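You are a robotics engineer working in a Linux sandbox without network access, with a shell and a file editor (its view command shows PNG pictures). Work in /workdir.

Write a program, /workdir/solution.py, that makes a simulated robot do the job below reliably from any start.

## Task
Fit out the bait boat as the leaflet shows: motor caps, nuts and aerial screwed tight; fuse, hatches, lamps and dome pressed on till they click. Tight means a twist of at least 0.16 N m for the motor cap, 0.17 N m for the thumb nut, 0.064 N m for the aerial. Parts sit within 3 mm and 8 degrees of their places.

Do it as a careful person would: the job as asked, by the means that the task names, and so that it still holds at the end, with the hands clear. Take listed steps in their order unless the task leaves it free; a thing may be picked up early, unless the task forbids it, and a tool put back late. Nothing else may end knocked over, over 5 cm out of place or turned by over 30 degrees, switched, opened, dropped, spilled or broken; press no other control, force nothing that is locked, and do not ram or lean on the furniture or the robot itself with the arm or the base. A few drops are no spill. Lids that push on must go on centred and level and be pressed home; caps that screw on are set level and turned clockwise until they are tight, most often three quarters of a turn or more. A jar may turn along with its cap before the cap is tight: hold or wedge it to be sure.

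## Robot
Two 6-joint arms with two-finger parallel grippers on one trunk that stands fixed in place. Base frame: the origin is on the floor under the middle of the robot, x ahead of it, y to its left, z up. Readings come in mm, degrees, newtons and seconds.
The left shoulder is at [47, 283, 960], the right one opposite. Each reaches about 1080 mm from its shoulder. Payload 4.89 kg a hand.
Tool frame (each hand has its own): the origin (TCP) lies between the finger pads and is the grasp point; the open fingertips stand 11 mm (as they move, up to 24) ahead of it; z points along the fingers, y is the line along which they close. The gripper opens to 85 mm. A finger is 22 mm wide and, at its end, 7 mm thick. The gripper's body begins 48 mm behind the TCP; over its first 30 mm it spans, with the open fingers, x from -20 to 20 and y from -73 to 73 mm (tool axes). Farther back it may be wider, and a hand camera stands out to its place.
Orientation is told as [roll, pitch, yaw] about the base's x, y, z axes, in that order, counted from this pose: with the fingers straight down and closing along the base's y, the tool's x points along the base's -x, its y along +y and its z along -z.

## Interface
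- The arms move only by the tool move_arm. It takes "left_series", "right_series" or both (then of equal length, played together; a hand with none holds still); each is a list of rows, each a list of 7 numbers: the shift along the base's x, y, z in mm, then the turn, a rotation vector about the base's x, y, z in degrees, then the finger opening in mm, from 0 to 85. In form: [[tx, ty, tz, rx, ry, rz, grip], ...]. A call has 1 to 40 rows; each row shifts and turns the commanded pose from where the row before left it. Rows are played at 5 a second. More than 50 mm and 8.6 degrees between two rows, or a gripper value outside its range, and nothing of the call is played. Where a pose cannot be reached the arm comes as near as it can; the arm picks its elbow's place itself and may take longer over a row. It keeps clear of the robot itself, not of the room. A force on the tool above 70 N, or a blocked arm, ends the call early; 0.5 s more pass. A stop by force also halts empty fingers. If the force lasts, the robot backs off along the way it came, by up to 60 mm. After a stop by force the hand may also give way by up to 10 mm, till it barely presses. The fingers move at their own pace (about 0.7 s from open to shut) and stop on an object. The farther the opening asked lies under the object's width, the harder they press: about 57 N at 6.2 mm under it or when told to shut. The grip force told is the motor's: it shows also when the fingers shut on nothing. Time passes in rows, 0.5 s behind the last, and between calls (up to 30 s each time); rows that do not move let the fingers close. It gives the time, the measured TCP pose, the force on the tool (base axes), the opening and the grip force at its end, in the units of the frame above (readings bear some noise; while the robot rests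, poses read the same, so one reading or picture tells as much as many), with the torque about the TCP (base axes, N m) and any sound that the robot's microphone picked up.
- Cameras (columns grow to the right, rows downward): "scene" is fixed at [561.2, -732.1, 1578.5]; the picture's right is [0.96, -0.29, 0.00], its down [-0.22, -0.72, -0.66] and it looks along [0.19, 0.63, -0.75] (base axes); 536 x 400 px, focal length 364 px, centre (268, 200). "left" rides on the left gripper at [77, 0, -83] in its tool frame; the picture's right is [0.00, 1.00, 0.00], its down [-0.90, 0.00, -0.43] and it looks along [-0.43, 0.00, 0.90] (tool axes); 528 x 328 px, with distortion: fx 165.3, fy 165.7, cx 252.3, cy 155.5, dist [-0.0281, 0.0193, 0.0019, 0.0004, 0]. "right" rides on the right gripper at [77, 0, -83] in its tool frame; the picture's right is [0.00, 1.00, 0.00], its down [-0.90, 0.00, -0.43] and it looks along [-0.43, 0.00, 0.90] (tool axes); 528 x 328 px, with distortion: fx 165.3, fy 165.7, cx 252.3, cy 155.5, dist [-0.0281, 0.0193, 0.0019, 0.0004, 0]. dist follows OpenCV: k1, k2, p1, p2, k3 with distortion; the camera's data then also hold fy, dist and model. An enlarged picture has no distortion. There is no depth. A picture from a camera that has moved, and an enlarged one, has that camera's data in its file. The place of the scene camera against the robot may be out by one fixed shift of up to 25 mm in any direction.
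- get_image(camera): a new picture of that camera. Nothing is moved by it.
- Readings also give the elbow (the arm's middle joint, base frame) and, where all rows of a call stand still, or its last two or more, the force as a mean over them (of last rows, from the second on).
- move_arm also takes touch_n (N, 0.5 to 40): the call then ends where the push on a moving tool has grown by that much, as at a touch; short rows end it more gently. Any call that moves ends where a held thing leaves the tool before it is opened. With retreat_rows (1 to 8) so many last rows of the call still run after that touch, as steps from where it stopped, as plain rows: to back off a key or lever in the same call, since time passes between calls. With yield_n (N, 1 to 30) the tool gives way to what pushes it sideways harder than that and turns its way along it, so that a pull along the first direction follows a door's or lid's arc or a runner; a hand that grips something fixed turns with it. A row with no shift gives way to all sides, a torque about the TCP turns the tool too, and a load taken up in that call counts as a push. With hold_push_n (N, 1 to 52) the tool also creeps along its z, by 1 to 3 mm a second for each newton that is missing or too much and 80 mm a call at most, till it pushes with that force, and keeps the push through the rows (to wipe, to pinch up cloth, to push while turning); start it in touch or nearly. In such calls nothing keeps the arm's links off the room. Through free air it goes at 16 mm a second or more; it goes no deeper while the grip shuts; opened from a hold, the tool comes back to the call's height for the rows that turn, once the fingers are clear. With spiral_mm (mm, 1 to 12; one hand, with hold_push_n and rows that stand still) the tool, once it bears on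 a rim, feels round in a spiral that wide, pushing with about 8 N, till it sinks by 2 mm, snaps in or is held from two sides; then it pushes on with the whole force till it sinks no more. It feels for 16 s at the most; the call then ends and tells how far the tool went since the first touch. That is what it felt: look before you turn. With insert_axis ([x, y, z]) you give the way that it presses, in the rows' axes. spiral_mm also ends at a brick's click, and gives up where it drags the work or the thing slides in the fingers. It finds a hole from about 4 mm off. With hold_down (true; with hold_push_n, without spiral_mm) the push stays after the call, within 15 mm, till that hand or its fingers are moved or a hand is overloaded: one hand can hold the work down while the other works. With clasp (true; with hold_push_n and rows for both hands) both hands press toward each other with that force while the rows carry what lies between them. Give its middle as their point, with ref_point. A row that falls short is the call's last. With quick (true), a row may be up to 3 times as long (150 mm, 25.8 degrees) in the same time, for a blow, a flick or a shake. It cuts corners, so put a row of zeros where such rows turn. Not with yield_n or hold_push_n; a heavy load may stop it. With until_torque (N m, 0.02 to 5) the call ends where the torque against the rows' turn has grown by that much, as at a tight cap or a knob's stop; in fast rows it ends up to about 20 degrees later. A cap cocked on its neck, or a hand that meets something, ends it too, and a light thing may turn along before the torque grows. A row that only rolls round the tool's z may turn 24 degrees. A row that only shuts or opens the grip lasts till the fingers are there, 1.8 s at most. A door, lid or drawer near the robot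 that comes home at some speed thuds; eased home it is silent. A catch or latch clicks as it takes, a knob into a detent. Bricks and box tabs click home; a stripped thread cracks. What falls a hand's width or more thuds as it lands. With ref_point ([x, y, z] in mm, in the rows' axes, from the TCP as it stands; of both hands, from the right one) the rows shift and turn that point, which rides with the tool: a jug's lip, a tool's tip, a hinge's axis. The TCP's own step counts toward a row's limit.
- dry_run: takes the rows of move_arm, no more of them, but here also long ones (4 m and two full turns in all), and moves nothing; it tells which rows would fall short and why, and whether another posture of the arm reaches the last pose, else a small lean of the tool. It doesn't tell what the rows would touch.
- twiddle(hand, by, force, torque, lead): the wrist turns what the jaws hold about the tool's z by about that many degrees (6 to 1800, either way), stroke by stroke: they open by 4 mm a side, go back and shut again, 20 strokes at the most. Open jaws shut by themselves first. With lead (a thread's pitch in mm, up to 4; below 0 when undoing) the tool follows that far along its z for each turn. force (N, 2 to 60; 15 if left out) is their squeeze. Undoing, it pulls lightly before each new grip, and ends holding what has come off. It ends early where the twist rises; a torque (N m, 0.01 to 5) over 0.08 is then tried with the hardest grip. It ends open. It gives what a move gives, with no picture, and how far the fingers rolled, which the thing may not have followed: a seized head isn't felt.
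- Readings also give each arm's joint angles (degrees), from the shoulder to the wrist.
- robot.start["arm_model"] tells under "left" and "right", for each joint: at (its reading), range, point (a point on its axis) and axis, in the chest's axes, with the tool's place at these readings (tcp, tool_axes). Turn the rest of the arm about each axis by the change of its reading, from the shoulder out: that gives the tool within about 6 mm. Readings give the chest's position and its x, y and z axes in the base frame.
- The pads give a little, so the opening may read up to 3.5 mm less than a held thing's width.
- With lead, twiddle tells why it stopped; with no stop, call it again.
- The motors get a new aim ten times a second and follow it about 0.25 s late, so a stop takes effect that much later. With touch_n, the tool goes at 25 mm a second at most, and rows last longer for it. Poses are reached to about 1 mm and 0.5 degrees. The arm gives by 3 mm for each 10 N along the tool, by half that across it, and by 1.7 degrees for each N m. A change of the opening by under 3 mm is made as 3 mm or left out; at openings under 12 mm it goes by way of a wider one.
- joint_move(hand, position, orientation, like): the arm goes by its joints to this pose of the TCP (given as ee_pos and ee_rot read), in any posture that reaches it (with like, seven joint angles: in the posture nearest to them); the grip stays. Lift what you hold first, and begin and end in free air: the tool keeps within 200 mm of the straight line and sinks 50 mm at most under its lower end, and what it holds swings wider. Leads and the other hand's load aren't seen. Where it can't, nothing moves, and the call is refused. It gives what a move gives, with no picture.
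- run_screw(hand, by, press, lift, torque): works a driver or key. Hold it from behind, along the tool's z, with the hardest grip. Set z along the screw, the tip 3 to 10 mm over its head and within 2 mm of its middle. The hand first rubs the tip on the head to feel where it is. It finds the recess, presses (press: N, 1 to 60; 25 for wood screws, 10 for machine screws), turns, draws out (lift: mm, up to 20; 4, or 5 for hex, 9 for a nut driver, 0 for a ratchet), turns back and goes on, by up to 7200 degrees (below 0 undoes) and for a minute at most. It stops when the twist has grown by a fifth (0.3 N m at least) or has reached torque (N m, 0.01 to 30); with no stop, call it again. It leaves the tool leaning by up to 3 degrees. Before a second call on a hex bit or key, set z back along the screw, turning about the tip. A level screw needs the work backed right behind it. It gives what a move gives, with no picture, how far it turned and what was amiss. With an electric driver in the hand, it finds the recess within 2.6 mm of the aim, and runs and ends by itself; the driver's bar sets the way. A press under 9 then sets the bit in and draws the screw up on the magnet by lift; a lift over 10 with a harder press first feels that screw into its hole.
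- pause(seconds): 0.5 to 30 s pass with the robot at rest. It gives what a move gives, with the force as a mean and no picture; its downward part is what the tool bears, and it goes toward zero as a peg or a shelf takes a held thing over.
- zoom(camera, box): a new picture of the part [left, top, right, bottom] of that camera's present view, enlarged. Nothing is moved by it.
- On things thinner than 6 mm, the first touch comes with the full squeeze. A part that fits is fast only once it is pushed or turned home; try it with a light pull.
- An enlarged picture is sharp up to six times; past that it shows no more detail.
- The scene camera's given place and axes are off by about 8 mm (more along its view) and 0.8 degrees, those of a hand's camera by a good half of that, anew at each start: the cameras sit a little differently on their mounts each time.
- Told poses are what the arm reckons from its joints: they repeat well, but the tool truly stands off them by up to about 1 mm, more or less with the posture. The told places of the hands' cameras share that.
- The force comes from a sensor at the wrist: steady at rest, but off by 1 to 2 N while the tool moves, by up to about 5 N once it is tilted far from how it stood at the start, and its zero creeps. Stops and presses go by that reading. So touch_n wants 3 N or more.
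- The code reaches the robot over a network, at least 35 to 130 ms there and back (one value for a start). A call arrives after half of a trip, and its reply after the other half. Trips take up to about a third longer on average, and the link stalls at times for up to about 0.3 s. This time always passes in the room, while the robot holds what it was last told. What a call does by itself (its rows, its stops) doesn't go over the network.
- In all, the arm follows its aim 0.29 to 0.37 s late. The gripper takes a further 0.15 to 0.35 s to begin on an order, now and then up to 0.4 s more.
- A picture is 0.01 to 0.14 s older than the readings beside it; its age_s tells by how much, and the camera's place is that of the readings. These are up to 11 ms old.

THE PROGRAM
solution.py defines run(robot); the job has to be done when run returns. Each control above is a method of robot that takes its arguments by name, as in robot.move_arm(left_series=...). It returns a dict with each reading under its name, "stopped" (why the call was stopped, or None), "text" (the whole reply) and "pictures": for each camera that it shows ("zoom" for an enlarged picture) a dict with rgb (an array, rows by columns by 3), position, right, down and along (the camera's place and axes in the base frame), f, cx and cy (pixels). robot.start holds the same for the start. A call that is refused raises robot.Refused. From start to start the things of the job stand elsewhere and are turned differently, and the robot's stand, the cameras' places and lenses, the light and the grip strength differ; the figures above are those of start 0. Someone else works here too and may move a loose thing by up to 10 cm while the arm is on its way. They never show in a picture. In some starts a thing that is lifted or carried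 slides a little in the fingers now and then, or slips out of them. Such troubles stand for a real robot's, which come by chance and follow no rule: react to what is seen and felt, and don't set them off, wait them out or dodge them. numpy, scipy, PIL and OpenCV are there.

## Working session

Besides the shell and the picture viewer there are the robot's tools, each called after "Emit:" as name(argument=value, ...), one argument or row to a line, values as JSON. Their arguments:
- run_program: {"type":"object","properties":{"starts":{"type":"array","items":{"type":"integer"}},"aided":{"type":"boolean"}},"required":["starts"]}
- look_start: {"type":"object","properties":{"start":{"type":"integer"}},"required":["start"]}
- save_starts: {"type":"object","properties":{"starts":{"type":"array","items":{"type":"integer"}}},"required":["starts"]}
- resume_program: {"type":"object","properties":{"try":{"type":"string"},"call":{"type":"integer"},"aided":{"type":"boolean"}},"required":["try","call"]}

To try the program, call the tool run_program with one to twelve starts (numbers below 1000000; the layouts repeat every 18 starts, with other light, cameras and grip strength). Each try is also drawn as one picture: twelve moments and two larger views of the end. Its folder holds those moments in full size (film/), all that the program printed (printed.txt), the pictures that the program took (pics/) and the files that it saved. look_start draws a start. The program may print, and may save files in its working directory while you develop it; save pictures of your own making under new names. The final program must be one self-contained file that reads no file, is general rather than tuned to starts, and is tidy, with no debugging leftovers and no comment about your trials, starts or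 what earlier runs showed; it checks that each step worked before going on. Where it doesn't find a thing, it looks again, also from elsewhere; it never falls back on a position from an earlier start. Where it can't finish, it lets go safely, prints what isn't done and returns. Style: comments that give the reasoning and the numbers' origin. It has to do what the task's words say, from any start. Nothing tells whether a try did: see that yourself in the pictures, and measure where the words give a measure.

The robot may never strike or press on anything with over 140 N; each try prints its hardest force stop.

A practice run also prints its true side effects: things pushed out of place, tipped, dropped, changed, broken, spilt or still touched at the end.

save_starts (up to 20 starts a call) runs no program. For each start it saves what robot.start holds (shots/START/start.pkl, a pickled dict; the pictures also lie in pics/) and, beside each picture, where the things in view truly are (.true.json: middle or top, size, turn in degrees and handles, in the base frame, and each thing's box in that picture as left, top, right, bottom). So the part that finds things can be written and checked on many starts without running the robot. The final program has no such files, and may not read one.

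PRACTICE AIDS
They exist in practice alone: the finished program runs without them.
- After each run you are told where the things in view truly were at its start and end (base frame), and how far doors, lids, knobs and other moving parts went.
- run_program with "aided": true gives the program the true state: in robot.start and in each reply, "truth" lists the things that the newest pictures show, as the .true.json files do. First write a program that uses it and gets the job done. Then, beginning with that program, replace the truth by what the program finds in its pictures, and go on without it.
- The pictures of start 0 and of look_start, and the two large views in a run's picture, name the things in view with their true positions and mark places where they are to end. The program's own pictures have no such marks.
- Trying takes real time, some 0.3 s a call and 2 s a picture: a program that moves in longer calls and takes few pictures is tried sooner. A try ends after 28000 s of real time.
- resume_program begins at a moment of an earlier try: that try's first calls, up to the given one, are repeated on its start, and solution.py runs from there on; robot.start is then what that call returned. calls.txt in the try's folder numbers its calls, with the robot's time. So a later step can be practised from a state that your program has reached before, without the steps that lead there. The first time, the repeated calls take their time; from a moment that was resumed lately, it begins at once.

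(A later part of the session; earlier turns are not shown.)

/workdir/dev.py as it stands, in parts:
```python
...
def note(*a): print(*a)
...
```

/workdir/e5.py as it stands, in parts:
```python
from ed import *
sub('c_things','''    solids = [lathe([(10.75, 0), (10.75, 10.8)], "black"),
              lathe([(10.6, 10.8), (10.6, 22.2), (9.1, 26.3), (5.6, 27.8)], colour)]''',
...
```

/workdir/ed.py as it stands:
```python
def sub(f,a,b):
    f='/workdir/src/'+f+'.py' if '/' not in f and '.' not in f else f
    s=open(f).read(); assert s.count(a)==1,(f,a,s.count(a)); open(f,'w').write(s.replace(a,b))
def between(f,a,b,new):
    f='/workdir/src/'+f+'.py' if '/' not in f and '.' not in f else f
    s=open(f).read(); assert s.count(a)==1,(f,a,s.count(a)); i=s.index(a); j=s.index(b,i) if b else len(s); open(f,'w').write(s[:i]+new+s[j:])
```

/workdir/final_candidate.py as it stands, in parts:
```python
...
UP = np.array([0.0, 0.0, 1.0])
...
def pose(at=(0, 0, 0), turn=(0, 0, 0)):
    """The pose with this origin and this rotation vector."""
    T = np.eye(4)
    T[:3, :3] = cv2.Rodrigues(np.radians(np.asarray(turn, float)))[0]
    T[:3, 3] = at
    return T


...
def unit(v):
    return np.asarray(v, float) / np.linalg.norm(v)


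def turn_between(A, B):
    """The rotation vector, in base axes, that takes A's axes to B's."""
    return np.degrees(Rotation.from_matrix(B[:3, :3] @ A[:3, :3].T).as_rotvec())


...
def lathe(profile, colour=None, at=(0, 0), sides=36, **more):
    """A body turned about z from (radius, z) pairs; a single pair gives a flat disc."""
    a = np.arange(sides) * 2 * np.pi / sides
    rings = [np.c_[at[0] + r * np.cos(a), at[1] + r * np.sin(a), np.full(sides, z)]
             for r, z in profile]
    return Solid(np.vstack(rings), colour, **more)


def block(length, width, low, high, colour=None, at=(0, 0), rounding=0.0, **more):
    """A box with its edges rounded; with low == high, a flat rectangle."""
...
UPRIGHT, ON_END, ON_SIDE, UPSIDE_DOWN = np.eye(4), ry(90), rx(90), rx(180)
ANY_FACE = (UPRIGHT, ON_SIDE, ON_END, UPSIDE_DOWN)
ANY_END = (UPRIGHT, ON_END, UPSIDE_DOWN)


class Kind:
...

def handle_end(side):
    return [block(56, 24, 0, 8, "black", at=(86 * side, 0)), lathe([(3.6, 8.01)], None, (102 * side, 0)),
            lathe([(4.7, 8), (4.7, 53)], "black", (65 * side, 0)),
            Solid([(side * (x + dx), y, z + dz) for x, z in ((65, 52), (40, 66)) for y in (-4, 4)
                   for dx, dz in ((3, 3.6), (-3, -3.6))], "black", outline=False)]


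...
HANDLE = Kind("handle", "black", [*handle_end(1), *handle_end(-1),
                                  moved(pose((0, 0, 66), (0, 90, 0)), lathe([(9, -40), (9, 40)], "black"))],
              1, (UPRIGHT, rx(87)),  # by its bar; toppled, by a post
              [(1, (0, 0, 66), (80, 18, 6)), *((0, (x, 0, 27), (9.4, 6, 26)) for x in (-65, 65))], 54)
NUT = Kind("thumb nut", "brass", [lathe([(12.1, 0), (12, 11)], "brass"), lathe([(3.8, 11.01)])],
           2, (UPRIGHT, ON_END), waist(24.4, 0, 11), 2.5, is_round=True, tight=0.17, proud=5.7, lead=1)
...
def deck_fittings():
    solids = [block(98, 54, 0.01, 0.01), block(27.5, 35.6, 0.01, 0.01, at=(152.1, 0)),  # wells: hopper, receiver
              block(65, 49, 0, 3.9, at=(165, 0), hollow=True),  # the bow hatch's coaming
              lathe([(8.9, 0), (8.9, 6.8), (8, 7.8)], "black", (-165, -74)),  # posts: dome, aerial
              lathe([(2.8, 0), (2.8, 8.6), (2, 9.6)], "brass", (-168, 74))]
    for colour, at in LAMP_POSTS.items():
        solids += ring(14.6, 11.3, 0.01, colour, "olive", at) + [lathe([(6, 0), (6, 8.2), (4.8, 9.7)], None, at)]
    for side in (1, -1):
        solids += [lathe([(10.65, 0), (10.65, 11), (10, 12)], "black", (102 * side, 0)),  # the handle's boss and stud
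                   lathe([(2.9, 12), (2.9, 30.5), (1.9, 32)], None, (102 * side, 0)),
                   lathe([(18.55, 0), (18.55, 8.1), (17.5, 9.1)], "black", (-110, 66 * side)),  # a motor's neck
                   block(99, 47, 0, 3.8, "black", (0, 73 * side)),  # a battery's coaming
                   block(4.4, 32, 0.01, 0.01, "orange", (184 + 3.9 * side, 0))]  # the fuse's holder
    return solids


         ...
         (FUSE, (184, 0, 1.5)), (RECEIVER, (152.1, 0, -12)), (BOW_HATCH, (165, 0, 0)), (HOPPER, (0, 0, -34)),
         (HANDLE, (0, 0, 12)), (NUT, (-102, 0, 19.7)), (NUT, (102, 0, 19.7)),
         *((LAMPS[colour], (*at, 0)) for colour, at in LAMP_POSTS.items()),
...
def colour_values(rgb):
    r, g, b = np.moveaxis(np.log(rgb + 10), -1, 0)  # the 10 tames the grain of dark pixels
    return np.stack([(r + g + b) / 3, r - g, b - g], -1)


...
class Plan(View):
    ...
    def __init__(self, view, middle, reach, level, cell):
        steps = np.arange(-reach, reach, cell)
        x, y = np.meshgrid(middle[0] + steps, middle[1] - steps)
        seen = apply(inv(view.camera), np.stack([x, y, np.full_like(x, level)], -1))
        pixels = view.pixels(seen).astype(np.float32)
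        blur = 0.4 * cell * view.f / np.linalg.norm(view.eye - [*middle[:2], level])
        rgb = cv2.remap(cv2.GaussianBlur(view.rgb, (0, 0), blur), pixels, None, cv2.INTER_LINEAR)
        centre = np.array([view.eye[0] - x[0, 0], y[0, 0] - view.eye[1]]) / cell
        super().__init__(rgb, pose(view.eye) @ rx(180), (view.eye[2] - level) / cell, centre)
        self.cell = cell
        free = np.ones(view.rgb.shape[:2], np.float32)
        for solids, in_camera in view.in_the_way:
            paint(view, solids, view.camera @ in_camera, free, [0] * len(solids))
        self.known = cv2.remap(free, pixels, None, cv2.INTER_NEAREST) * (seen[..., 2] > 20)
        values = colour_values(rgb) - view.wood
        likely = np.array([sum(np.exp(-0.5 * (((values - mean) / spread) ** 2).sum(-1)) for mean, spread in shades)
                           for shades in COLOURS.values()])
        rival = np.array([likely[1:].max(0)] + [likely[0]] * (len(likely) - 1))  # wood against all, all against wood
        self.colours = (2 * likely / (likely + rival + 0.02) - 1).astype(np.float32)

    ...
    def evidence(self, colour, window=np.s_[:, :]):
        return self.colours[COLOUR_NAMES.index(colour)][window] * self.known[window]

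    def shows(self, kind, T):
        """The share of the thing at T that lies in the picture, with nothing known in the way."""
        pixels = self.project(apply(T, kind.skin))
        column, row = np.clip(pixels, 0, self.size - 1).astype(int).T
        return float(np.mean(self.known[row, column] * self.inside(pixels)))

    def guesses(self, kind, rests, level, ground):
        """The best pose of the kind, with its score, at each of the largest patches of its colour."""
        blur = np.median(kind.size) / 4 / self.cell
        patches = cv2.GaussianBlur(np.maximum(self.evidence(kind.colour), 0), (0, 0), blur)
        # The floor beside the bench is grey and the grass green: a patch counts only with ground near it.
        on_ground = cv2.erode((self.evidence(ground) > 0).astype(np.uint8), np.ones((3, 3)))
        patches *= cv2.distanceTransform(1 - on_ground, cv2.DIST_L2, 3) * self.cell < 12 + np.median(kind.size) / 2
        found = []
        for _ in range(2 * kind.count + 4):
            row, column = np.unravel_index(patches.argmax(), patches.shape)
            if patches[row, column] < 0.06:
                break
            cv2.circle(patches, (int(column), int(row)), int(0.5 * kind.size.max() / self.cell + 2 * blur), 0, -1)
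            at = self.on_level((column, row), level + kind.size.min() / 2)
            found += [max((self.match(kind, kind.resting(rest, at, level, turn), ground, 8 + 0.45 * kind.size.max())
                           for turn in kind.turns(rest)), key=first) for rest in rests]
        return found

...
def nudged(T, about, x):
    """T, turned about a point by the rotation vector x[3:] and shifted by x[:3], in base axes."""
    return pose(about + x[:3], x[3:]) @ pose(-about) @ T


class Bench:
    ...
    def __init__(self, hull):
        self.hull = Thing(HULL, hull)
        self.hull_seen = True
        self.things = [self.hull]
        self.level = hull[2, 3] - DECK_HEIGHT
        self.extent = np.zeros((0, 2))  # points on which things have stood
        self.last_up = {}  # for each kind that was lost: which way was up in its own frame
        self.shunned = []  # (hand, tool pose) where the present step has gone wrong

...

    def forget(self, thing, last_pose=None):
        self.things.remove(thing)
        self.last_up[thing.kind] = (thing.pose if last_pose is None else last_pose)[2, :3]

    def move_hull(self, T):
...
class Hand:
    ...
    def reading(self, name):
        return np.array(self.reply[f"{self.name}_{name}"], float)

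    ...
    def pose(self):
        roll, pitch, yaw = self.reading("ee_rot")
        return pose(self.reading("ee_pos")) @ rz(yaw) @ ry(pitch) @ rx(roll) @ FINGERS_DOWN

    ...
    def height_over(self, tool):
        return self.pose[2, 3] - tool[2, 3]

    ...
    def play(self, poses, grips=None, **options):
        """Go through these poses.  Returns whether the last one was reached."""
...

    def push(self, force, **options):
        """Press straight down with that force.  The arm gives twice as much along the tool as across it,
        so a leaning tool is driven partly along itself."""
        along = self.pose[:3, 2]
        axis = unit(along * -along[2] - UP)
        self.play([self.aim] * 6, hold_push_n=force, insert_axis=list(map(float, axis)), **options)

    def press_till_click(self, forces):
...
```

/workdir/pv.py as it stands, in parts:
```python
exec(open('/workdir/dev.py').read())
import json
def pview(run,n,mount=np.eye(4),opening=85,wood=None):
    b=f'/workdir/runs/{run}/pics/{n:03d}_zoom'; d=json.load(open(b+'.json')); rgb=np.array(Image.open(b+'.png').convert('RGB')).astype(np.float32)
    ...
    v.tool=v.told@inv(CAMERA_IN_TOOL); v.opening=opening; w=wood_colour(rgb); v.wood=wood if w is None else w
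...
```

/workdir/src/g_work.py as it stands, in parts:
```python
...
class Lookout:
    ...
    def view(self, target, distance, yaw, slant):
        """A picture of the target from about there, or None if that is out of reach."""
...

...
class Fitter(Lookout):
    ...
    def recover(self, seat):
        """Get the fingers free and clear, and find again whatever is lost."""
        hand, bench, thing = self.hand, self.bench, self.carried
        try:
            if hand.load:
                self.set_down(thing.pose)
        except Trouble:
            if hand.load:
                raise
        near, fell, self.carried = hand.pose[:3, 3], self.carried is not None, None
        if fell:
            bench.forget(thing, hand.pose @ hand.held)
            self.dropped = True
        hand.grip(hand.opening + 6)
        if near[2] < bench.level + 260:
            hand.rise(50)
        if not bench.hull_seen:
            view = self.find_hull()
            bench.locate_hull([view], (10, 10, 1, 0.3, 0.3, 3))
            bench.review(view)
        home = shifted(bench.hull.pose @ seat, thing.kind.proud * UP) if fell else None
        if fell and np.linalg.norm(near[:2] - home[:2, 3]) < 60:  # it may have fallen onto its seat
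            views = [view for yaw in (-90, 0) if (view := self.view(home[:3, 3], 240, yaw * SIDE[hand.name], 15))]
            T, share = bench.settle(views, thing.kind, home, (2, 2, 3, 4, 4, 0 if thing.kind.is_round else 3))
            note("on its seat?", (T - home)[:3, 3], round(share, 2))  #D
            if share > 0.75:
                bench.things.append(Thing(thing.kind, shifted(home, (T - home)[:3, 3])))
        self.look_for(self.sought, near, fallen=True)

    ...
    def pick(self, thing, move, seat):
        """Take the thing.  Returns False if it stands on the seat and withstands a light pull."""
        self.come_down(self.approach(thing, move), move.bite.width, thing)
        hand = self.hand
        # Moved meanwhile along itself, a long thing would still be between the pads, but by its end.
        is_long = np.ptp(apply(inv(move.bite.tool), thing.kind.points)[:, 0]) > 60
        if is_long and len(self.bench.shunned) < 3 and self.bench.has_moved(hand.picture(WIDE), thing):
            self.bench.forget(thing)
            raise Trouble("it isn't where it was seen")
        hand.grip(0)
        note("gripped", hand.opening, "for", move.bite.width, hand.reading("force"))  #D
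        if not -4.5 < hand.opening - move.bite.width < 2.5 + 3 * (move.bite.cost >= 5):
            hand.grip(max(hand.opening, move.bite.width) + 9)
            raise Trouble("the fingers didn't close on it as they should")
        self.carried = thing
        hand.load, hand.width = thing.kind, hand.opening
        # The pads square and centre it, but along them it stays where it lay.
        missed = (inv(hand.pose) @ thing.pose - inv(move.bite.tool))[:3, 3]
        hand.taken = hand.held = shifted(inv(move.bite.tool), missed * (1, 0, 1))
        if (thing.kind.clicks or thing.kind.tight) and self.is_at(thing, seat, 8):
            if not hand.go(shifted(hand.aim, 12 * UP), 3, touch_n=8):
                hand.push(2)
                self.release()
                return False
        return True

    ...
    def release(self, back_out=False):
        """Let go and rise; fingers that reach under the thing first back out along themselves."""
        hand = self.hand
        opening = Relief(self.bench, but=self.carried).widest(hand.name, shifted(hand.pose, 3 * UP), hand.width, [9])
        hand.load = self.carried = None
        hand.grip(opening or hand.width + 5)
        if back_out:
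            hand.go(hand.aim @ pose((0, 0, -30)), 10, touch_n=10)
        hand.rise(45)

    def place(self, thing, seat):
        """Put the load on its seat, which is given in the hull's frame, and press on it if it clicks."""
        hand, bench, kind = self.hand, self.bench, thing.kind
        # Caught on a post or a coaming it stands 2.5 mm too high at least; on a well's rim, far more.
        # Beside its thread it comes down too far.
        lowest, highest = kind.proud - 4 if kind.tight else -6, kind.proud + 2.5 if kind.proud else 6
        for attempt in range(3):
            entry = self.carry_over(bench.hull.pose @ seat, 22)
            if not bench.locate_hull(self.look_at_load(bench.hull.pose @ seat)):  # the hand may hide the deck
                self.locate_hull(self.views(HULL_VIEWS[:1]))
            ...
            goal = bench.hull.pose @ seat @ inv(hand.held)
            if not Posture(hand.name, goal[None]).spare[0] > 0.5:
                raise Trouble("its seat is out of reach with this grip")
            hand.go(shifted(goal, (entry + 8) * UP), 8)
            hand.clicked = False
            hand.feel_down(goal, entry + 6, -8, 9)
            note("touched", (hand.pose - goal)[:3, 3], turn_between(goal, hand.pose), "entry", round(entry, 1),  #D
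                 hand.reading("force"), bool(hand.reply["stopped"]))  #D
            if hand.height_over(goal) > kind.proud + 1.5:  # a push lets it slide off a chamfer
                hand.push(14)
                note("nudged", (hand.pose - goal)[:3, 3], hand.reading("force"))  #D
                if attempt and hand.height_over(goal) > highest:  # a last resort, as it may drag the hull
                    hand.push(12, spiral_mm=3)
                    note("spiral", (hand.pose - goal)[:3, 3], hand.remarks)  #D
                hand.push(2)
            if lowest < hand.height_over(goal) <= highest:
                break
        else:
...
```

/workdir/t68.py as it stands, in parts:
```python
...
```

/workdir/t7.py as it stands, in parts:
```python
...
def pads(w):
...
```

```bash
cd /workdir && cp -r src src_v1 && cat > e20.py <<'EOF'
from ed import *
# the handle
sub('f_hand','''    def push(self, force, **options):
        """Press straight down with that force.  The arm gives twice as much along the tool as across it,
        so a leaning tool is driven partly along itself."""
        along = self.pose[:3, 2]
        axis = unit(along * -along[2] - UP)
        self.play([self.aim] * 6, hold_push_n=force, insert_axis=list(map(float, axis)), **options)
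''','''    def push(self, force, poses=None, **options):
        """Press straight down with that force, at rest or on a way through the poses.  The arm gives twice as
        much along the tool as across it, so a leaning tool is driven partly along itself."""
        along = self.pose[:3, 2]
        axis = unit(along * -along[2] - UP)
        self.play(poses or [self.aim] * 6, hold_push_n=force, insert_axis=list(map(float, axis)), **options)
''')
sub('g_work','''            if hand.height_over(goal) > kind.proud + 1.5:  # a push lets it slide off a chamfer
''','''            if kind is HANDLE:
                self.swing_onto_studs(goal)
            elif hand.height_over(goal) > kind.proud + 1.5:  # a push lets it slide off a chamfer
''')
sub('g_work','''    def place(self, thing, seat):
''','''    def swing_onto_studs(self, goal):
        """The camera can't see the handle's far foot, so a foot may land on its stud's tip.  A light push tips
        the other foot onto its own stud, and the torque tells which is which.  Swung round that stud in a loop
        of 4 mm to either side, the foot finds its own; a hard push would twist the bar between the pads."""
        hand, unloaded = self.hand, self.hand.reading("torque")
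        if hand.height_over(goal) < 3:
            return
        hand.push(6)
        for _ in range(3):
            note("swing", (hand.pose - goal)[:3, 3], turn_between(goal, hand.pose), hand.reading("force"), hand.reading("torque") - unloaded)  #D
            if hand.height_over(goal) < 1:
                break
            handle = hand.pose @ hand.held
            to_caught = handle[:3, 0] * np.sign(np.cross(handle[:3, 0], UP) @ (hand.reading("torque") - unloaded))
            loop = [np.r_[np.cos(a) * to_caught, 0, 0, np.degrees(2 * np.sin(a) / STUD)]
                    for a in np.linspace(0, 2 * np.pi, 21)]
            hand.push(6, [nudged(hand.aim, handle[:3, 3] - STUD * to_caught, x) for x in loop] + [hand.aim] * 4)
        hand.push(2)
        note("swung", (hand.pose - goal)[:3, 3], turn_between(goal, hand.pose), hand.reading("force"))  #D

    def place(self, thing, seat):
''')
sub('c_things','''def handle_end(side):
    return [block(56, 24, 0, 8, "black", at=(86 * side, 0)), lathe([(3.6, 8.01)], None, (102 * side, 0)),''','''def handle_end(side):
    return [block(56, 24, 0, 8, "black", at=(86 * side, 0)), lathe([(3.6, 8.01)], None, (STUD * side, 0)),''')
sub('c_things','''ANY_END = (UPRIGHT, ON_END, UPSIDE_DOWN)
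''','''ANY_END = (UPRIGHT, ON_END, UPSIDE_DOWN)
STUD = 102  # from the middle of the handle to either of its studs
''')
sub('c_things','''"black", (102 * side, 0)),  # the handle's boss and stud''','''"black", (STUD * side, 0)),  # the handle's boss and stud''')
sub('c_things','''None, (102 * side, 0)),
                   lathe([(18.55''','''None, (STUD * side, 0)),
                   lathe([(18.55''')
sub('c_things','(NUT, (-102, 0, 19.7)), (NUT, (102, 0, 19.7))','(NUT, (-STUD, 0, 19.7)), (NUT, (STUD, 0, 19.7))')
# which way up
sub('d_find','''        self.last_up = {}  # for each kind that was lost: which way was up in its own frame''','''        self.last_up = {}  # for each kind: which way was up in its own frame when it last left the fingers''')
sub('d_find','''    def forget(self, thing, last_pose=None):
        self.things.remove(thing)
        self.last_up[thing.kind] = (thing.pose if last_pose is None else last_pose)[2, :3]
''','''    def forget(self, thing):
        self.things.remove(thing)
''')
sub('g_work','''            bench.forget(thing, hand.pose @ hand.held)
''','''            bench.forget(thing)
            bench.last_up[thing.kind] = (hand.pose @ hand.held)[2, :3]
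''')
sub('g_work','''        hand.load = self.carried = None
''','''        self.bench.last_up[hand.load] = (hand.pose @ hand.held)[2, :3]
        hand.load = self.carried = None
''')
# the floor
sub('d_find','''        values = colour_values(rgb) - view.wood
        likely''','''        self.in_sight = self.known.copy()
        values = colour_values(rgb) - view.wood
        likely''')
sub('d_find','''        # The floor beside the bench is grey and the grass green: a patch counts only with ground near it.
        on_ground = cv2.erode((self.evidence(ground) > 0).astype(np.uint8), np.ones((3, 3)))
        patches *= cv2.distanceTransform(1 - on_ground, cv2.DIST_L2, 3) * self.cell < 12 + np.median(kind.size) / 2
''','''        # The floor beside the bench is grey and the grass green.  A patch counts only with ground near it, and
        # where no disc much wider than the part fits in between the ground and what is known to stand on it.
        on_ground = cv2.erode((self.evidence(ground) > 0).astype(np.uint8), np.ones((3, 3))) > 0
        radius = 25 + np.median(kind.size)
        in_the_open = self.distance_to(on_ground | (self.known < self.in_sight)) > radius
        patches *= (self.distance_to(on_ground) < radius / 2) & (self.distance_to(in_the_open) > radius)
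''')
sub('d_find','''    def shows(self, kind, T):
''','''    def distance_to(self, mask):
        return cv2.distanceTransform(np.uint8(~mask), cv2.DIST_L2, 5) * np.float64(self.cell)

    def shows(self, kind, T):
''')
EOF
python3 e20.py && python3 t68.py | grep -v colour | head -40; sed -n 1,60p dev.py | grep -n -A16 "def rec"
```

```text
calibrated right 0 0.96 [-0.73 -1.21 -3.73  0.13 -0.48 -0.05  1.07 -0.56  1.06 -0.  ] [-0.6  -0.47 -2.99  0.27 -0.49 -0.06  1.09 -0.5   0.59 -0.  ]
24 wood [ 4.84  0.21 -0.3 ] match 0.8033709526062012 shows 1.0 settle 1.0
    0.79 [ 524. -526.  757.]
    0.31 [527. -61. 757.]
    0.35 [ 514. -143.  757.]
    0.24 [ 800. -268.  757.]
    0.32 [524. -56. 757.]
    0.2 [502. -61. 757.]
45 wood [ 4.79  0.21 -0.31] match 0.8576602339744568 shows 1.0 settle 1.0
    0.86 [ 525. -526.  757.]
    0.46 [ 464. -667.  757.]
    0.44 [ 446. -550.  757.]
    0.52 [ 446. -240.  757.]
    0.5 [ 446. -264.  757.]
    0.49 [ 446. -295.  757.]
292 wood [ 4.87  0.21 -0.31] match 0.847905158996582 shows 1.0 settle 0.939393937587738
    0.84 [ 525. -525.  757.]
    0.28 [ 717. -513.  757.]
    0.47 [ 464. -665.  757.]
    0.2 [ 719. -369.  757.]
    0.44 [ 447. -547.  757.]
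    0.51 [ 447. -248.  757.]
442 wood [ 4.79  0.21 -0.31] match 0.8514687418937683 shows 1.0 settle 0.9117646813392639
    0.85 [ 526. -525.  757.]
    0.47 [ 465. -667.  757.]
    0.43 [ 447. -549.  757.]
    0.52 [ 447. -248.  757.]
    0.5 [ 447. -255.  757.]
    0.42 [ 538. -663.  757.]
568 wood [ 4.84  0.21 -0.31] match 0.8555457592010498 shows 1.0 settle 1.0
    0.84 [ 525. -524.  757.]
    0.44 [ 479. -660.  757.]
    0.5 [ 448. -339.  757.]
    0.44 [ 448. -451.  757.]
    0.42 [ 448. -435.  757.]
    0.42 [ 448. -382.  757.]
```

```bash
cd /workdir; ls; ls runs | tail -30; wc -l src/*.py; cat devhooks.py; cat build.py
```

```text
__pycache__
base0.py
build.py
c5412.pkl
cal1.pkl
cal10.pkl
cal2.pkl
cal3.pkl
col10.pkl
dev.py
devhooks.py
e1.py
e10.py
e11.py
e12.py
e13.py
e14.py
e15.py
e16.py
e17.py
e18.py
e19.py
e2.py
e20.py
e3.py
e4.py
e5.py
e6.py
e7.py
e8.py
e9.py
ed.py
ex.py
final_candidate.py
final_v1.py
found10.pkl
kin.py
layouts.pkl
lg.sh
mklay.py
mock.py
mock_15.txt
mock_8.txt
mocklog_15.txt
mocklog_8.txt
mockrun
mont.py
o1.txt
o2.txt
pairs.pkl
pics
pv.py
runs
sheet.py
shots
soak1.txt
soak2.txt
soak_new0.txt
solution.py
src
src_ctx10
src_ctx4
src_ctx5
src_ctx7
src_ctx8
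src_ctx9
src_soak
src_v1
start0
sv.py
t1.py
t10.py
t11.py
t12.py
t13.py
t14.py
t15.py
t16.py
t17.py
t18.py
t19.py
t2.py
t20.py
t21.py
t22.py
t23.py
t24.py
t25.py
t26.py
t3.py
t30.py
t31.py
t32.py
t33.py
t34.py
t4.py
t40.py
t41.py
t42.py
t43.py
t44.py
t45.py
t46.py
t47.py
t48.py
t49.py
t5.py
t50.py
t51.py
t52.py
t53.py
t54.py
t55.py
t56.py
t57.py
t58.py
t59.py
t6.py
t60.py
t61.py
t62.py
t63.py
t64.py
t65.py
t66.py
t67.py
t68.py
t7.py
t8.py
t9.py
v
014_start7
014_start8
015_start1
015_start2
015_start3
015_start4
016_start14
016_start15
016_start16
016_start17
017_start33
017_start35
017_start44
017_start54
018_start108
018_start126
018_start72
018_start90
019_start144
019_start42
019_start46
019_start47
020_start38
020_start39
020_start42
020_start45
021_start1801
021_start3608
021_start5412
021_start7217
   158 src/a_geom.py
   238 src/b_fit.py
   226 src/c_things.py
   382 src/d_find.py
   390 src/e_plan.py
   190 src/f_hand.py
   640 src/g_work.py
  2224 total
import pickle as _pickle, time as _time
np.set_printoptions(precision=2, suppress=True, linewidth=250)
_clock = [0.0, 0]
def dev_clock(reply):
    _clock[0] = reply.get("time", _clock[0])
def note(*a):
    with open("log.txt", "a") as f:
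        print(f"{_clock[0]:6.1f}", *a, file=f)
def keep(hand, view):
    _clock[1] += 1
    png = cv2.imencode(".png", view.rgb.astype(np.uint8)[..., ::-1])[1].tobytes()
    bench = _fitter[0].bench if _fitter else None
    _pickle.dump(dict(png=png, f=view.f, centre=view.centre, told=view.told, tool=view.tool, opening=view.opening, wood=view.wood,
                      hand=hand.name, mount=hand.mount, load=hand.load and hand.load.name, held=hand.held, truth=hand.truth,
                      level=bench.level, extent=bench.extent, things=[(t.kind.name, t.pose, t.seat, t is _fitter[0].carried) for t in bench.things]),
                 open(f"v{_clock[1]:03d}.pkl", "wb"))
    note(f"   [v{_clock[1]:03d}]")
_fitter = []
BLIND = [625.0]
def dev_steps(robot, steps):
    import inspect
    _fitter.append(inspect.currentframe().f_back.f_locals["fitter"])
    key = round(robot.start["left_ee_pos"][0], 1)
    note("key", key)
    if key in BLIND:
        plain = Bench.has_moved
        Bench.has_moved = lambda *a: note("verdict", plain(*a))
    pick = SUBSETS.get(key, SUBSETS.get(None))
    class Jump(list):
        def pop(self, _):
            order.pop(0)
            self[:] = steps[order[0]:] if order else []
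    if pick is None:
        return steps
    order = list(pick)
    return Jump(steps[order[0]:])

"""python3 build.py final | dev [subsets-dict]"""
import glob,sys
src=''.join(open(f).read() for f in sorted(glob.glob('/workdir/src/*.py')))
if sys.argv[1]=='final':
    src=''.join(l for l in src.splitlines(True) if not l.rstrip().endswith('#D'))
else:
    src+='\n\nSUBSETS = '+(sys.argv[2] if len(sys.argv)>2 else '{}')+'\nRAMP = '+(sys.argv[3] if len(sys.argv)>3 else 'False')+'\n'+open('/workdir/devhooks.py').read()
compile(src,'solution.py','exec')
open('/workdir/solution.py','w').write(src)
print(len(src.splitlines()),'lines')
```

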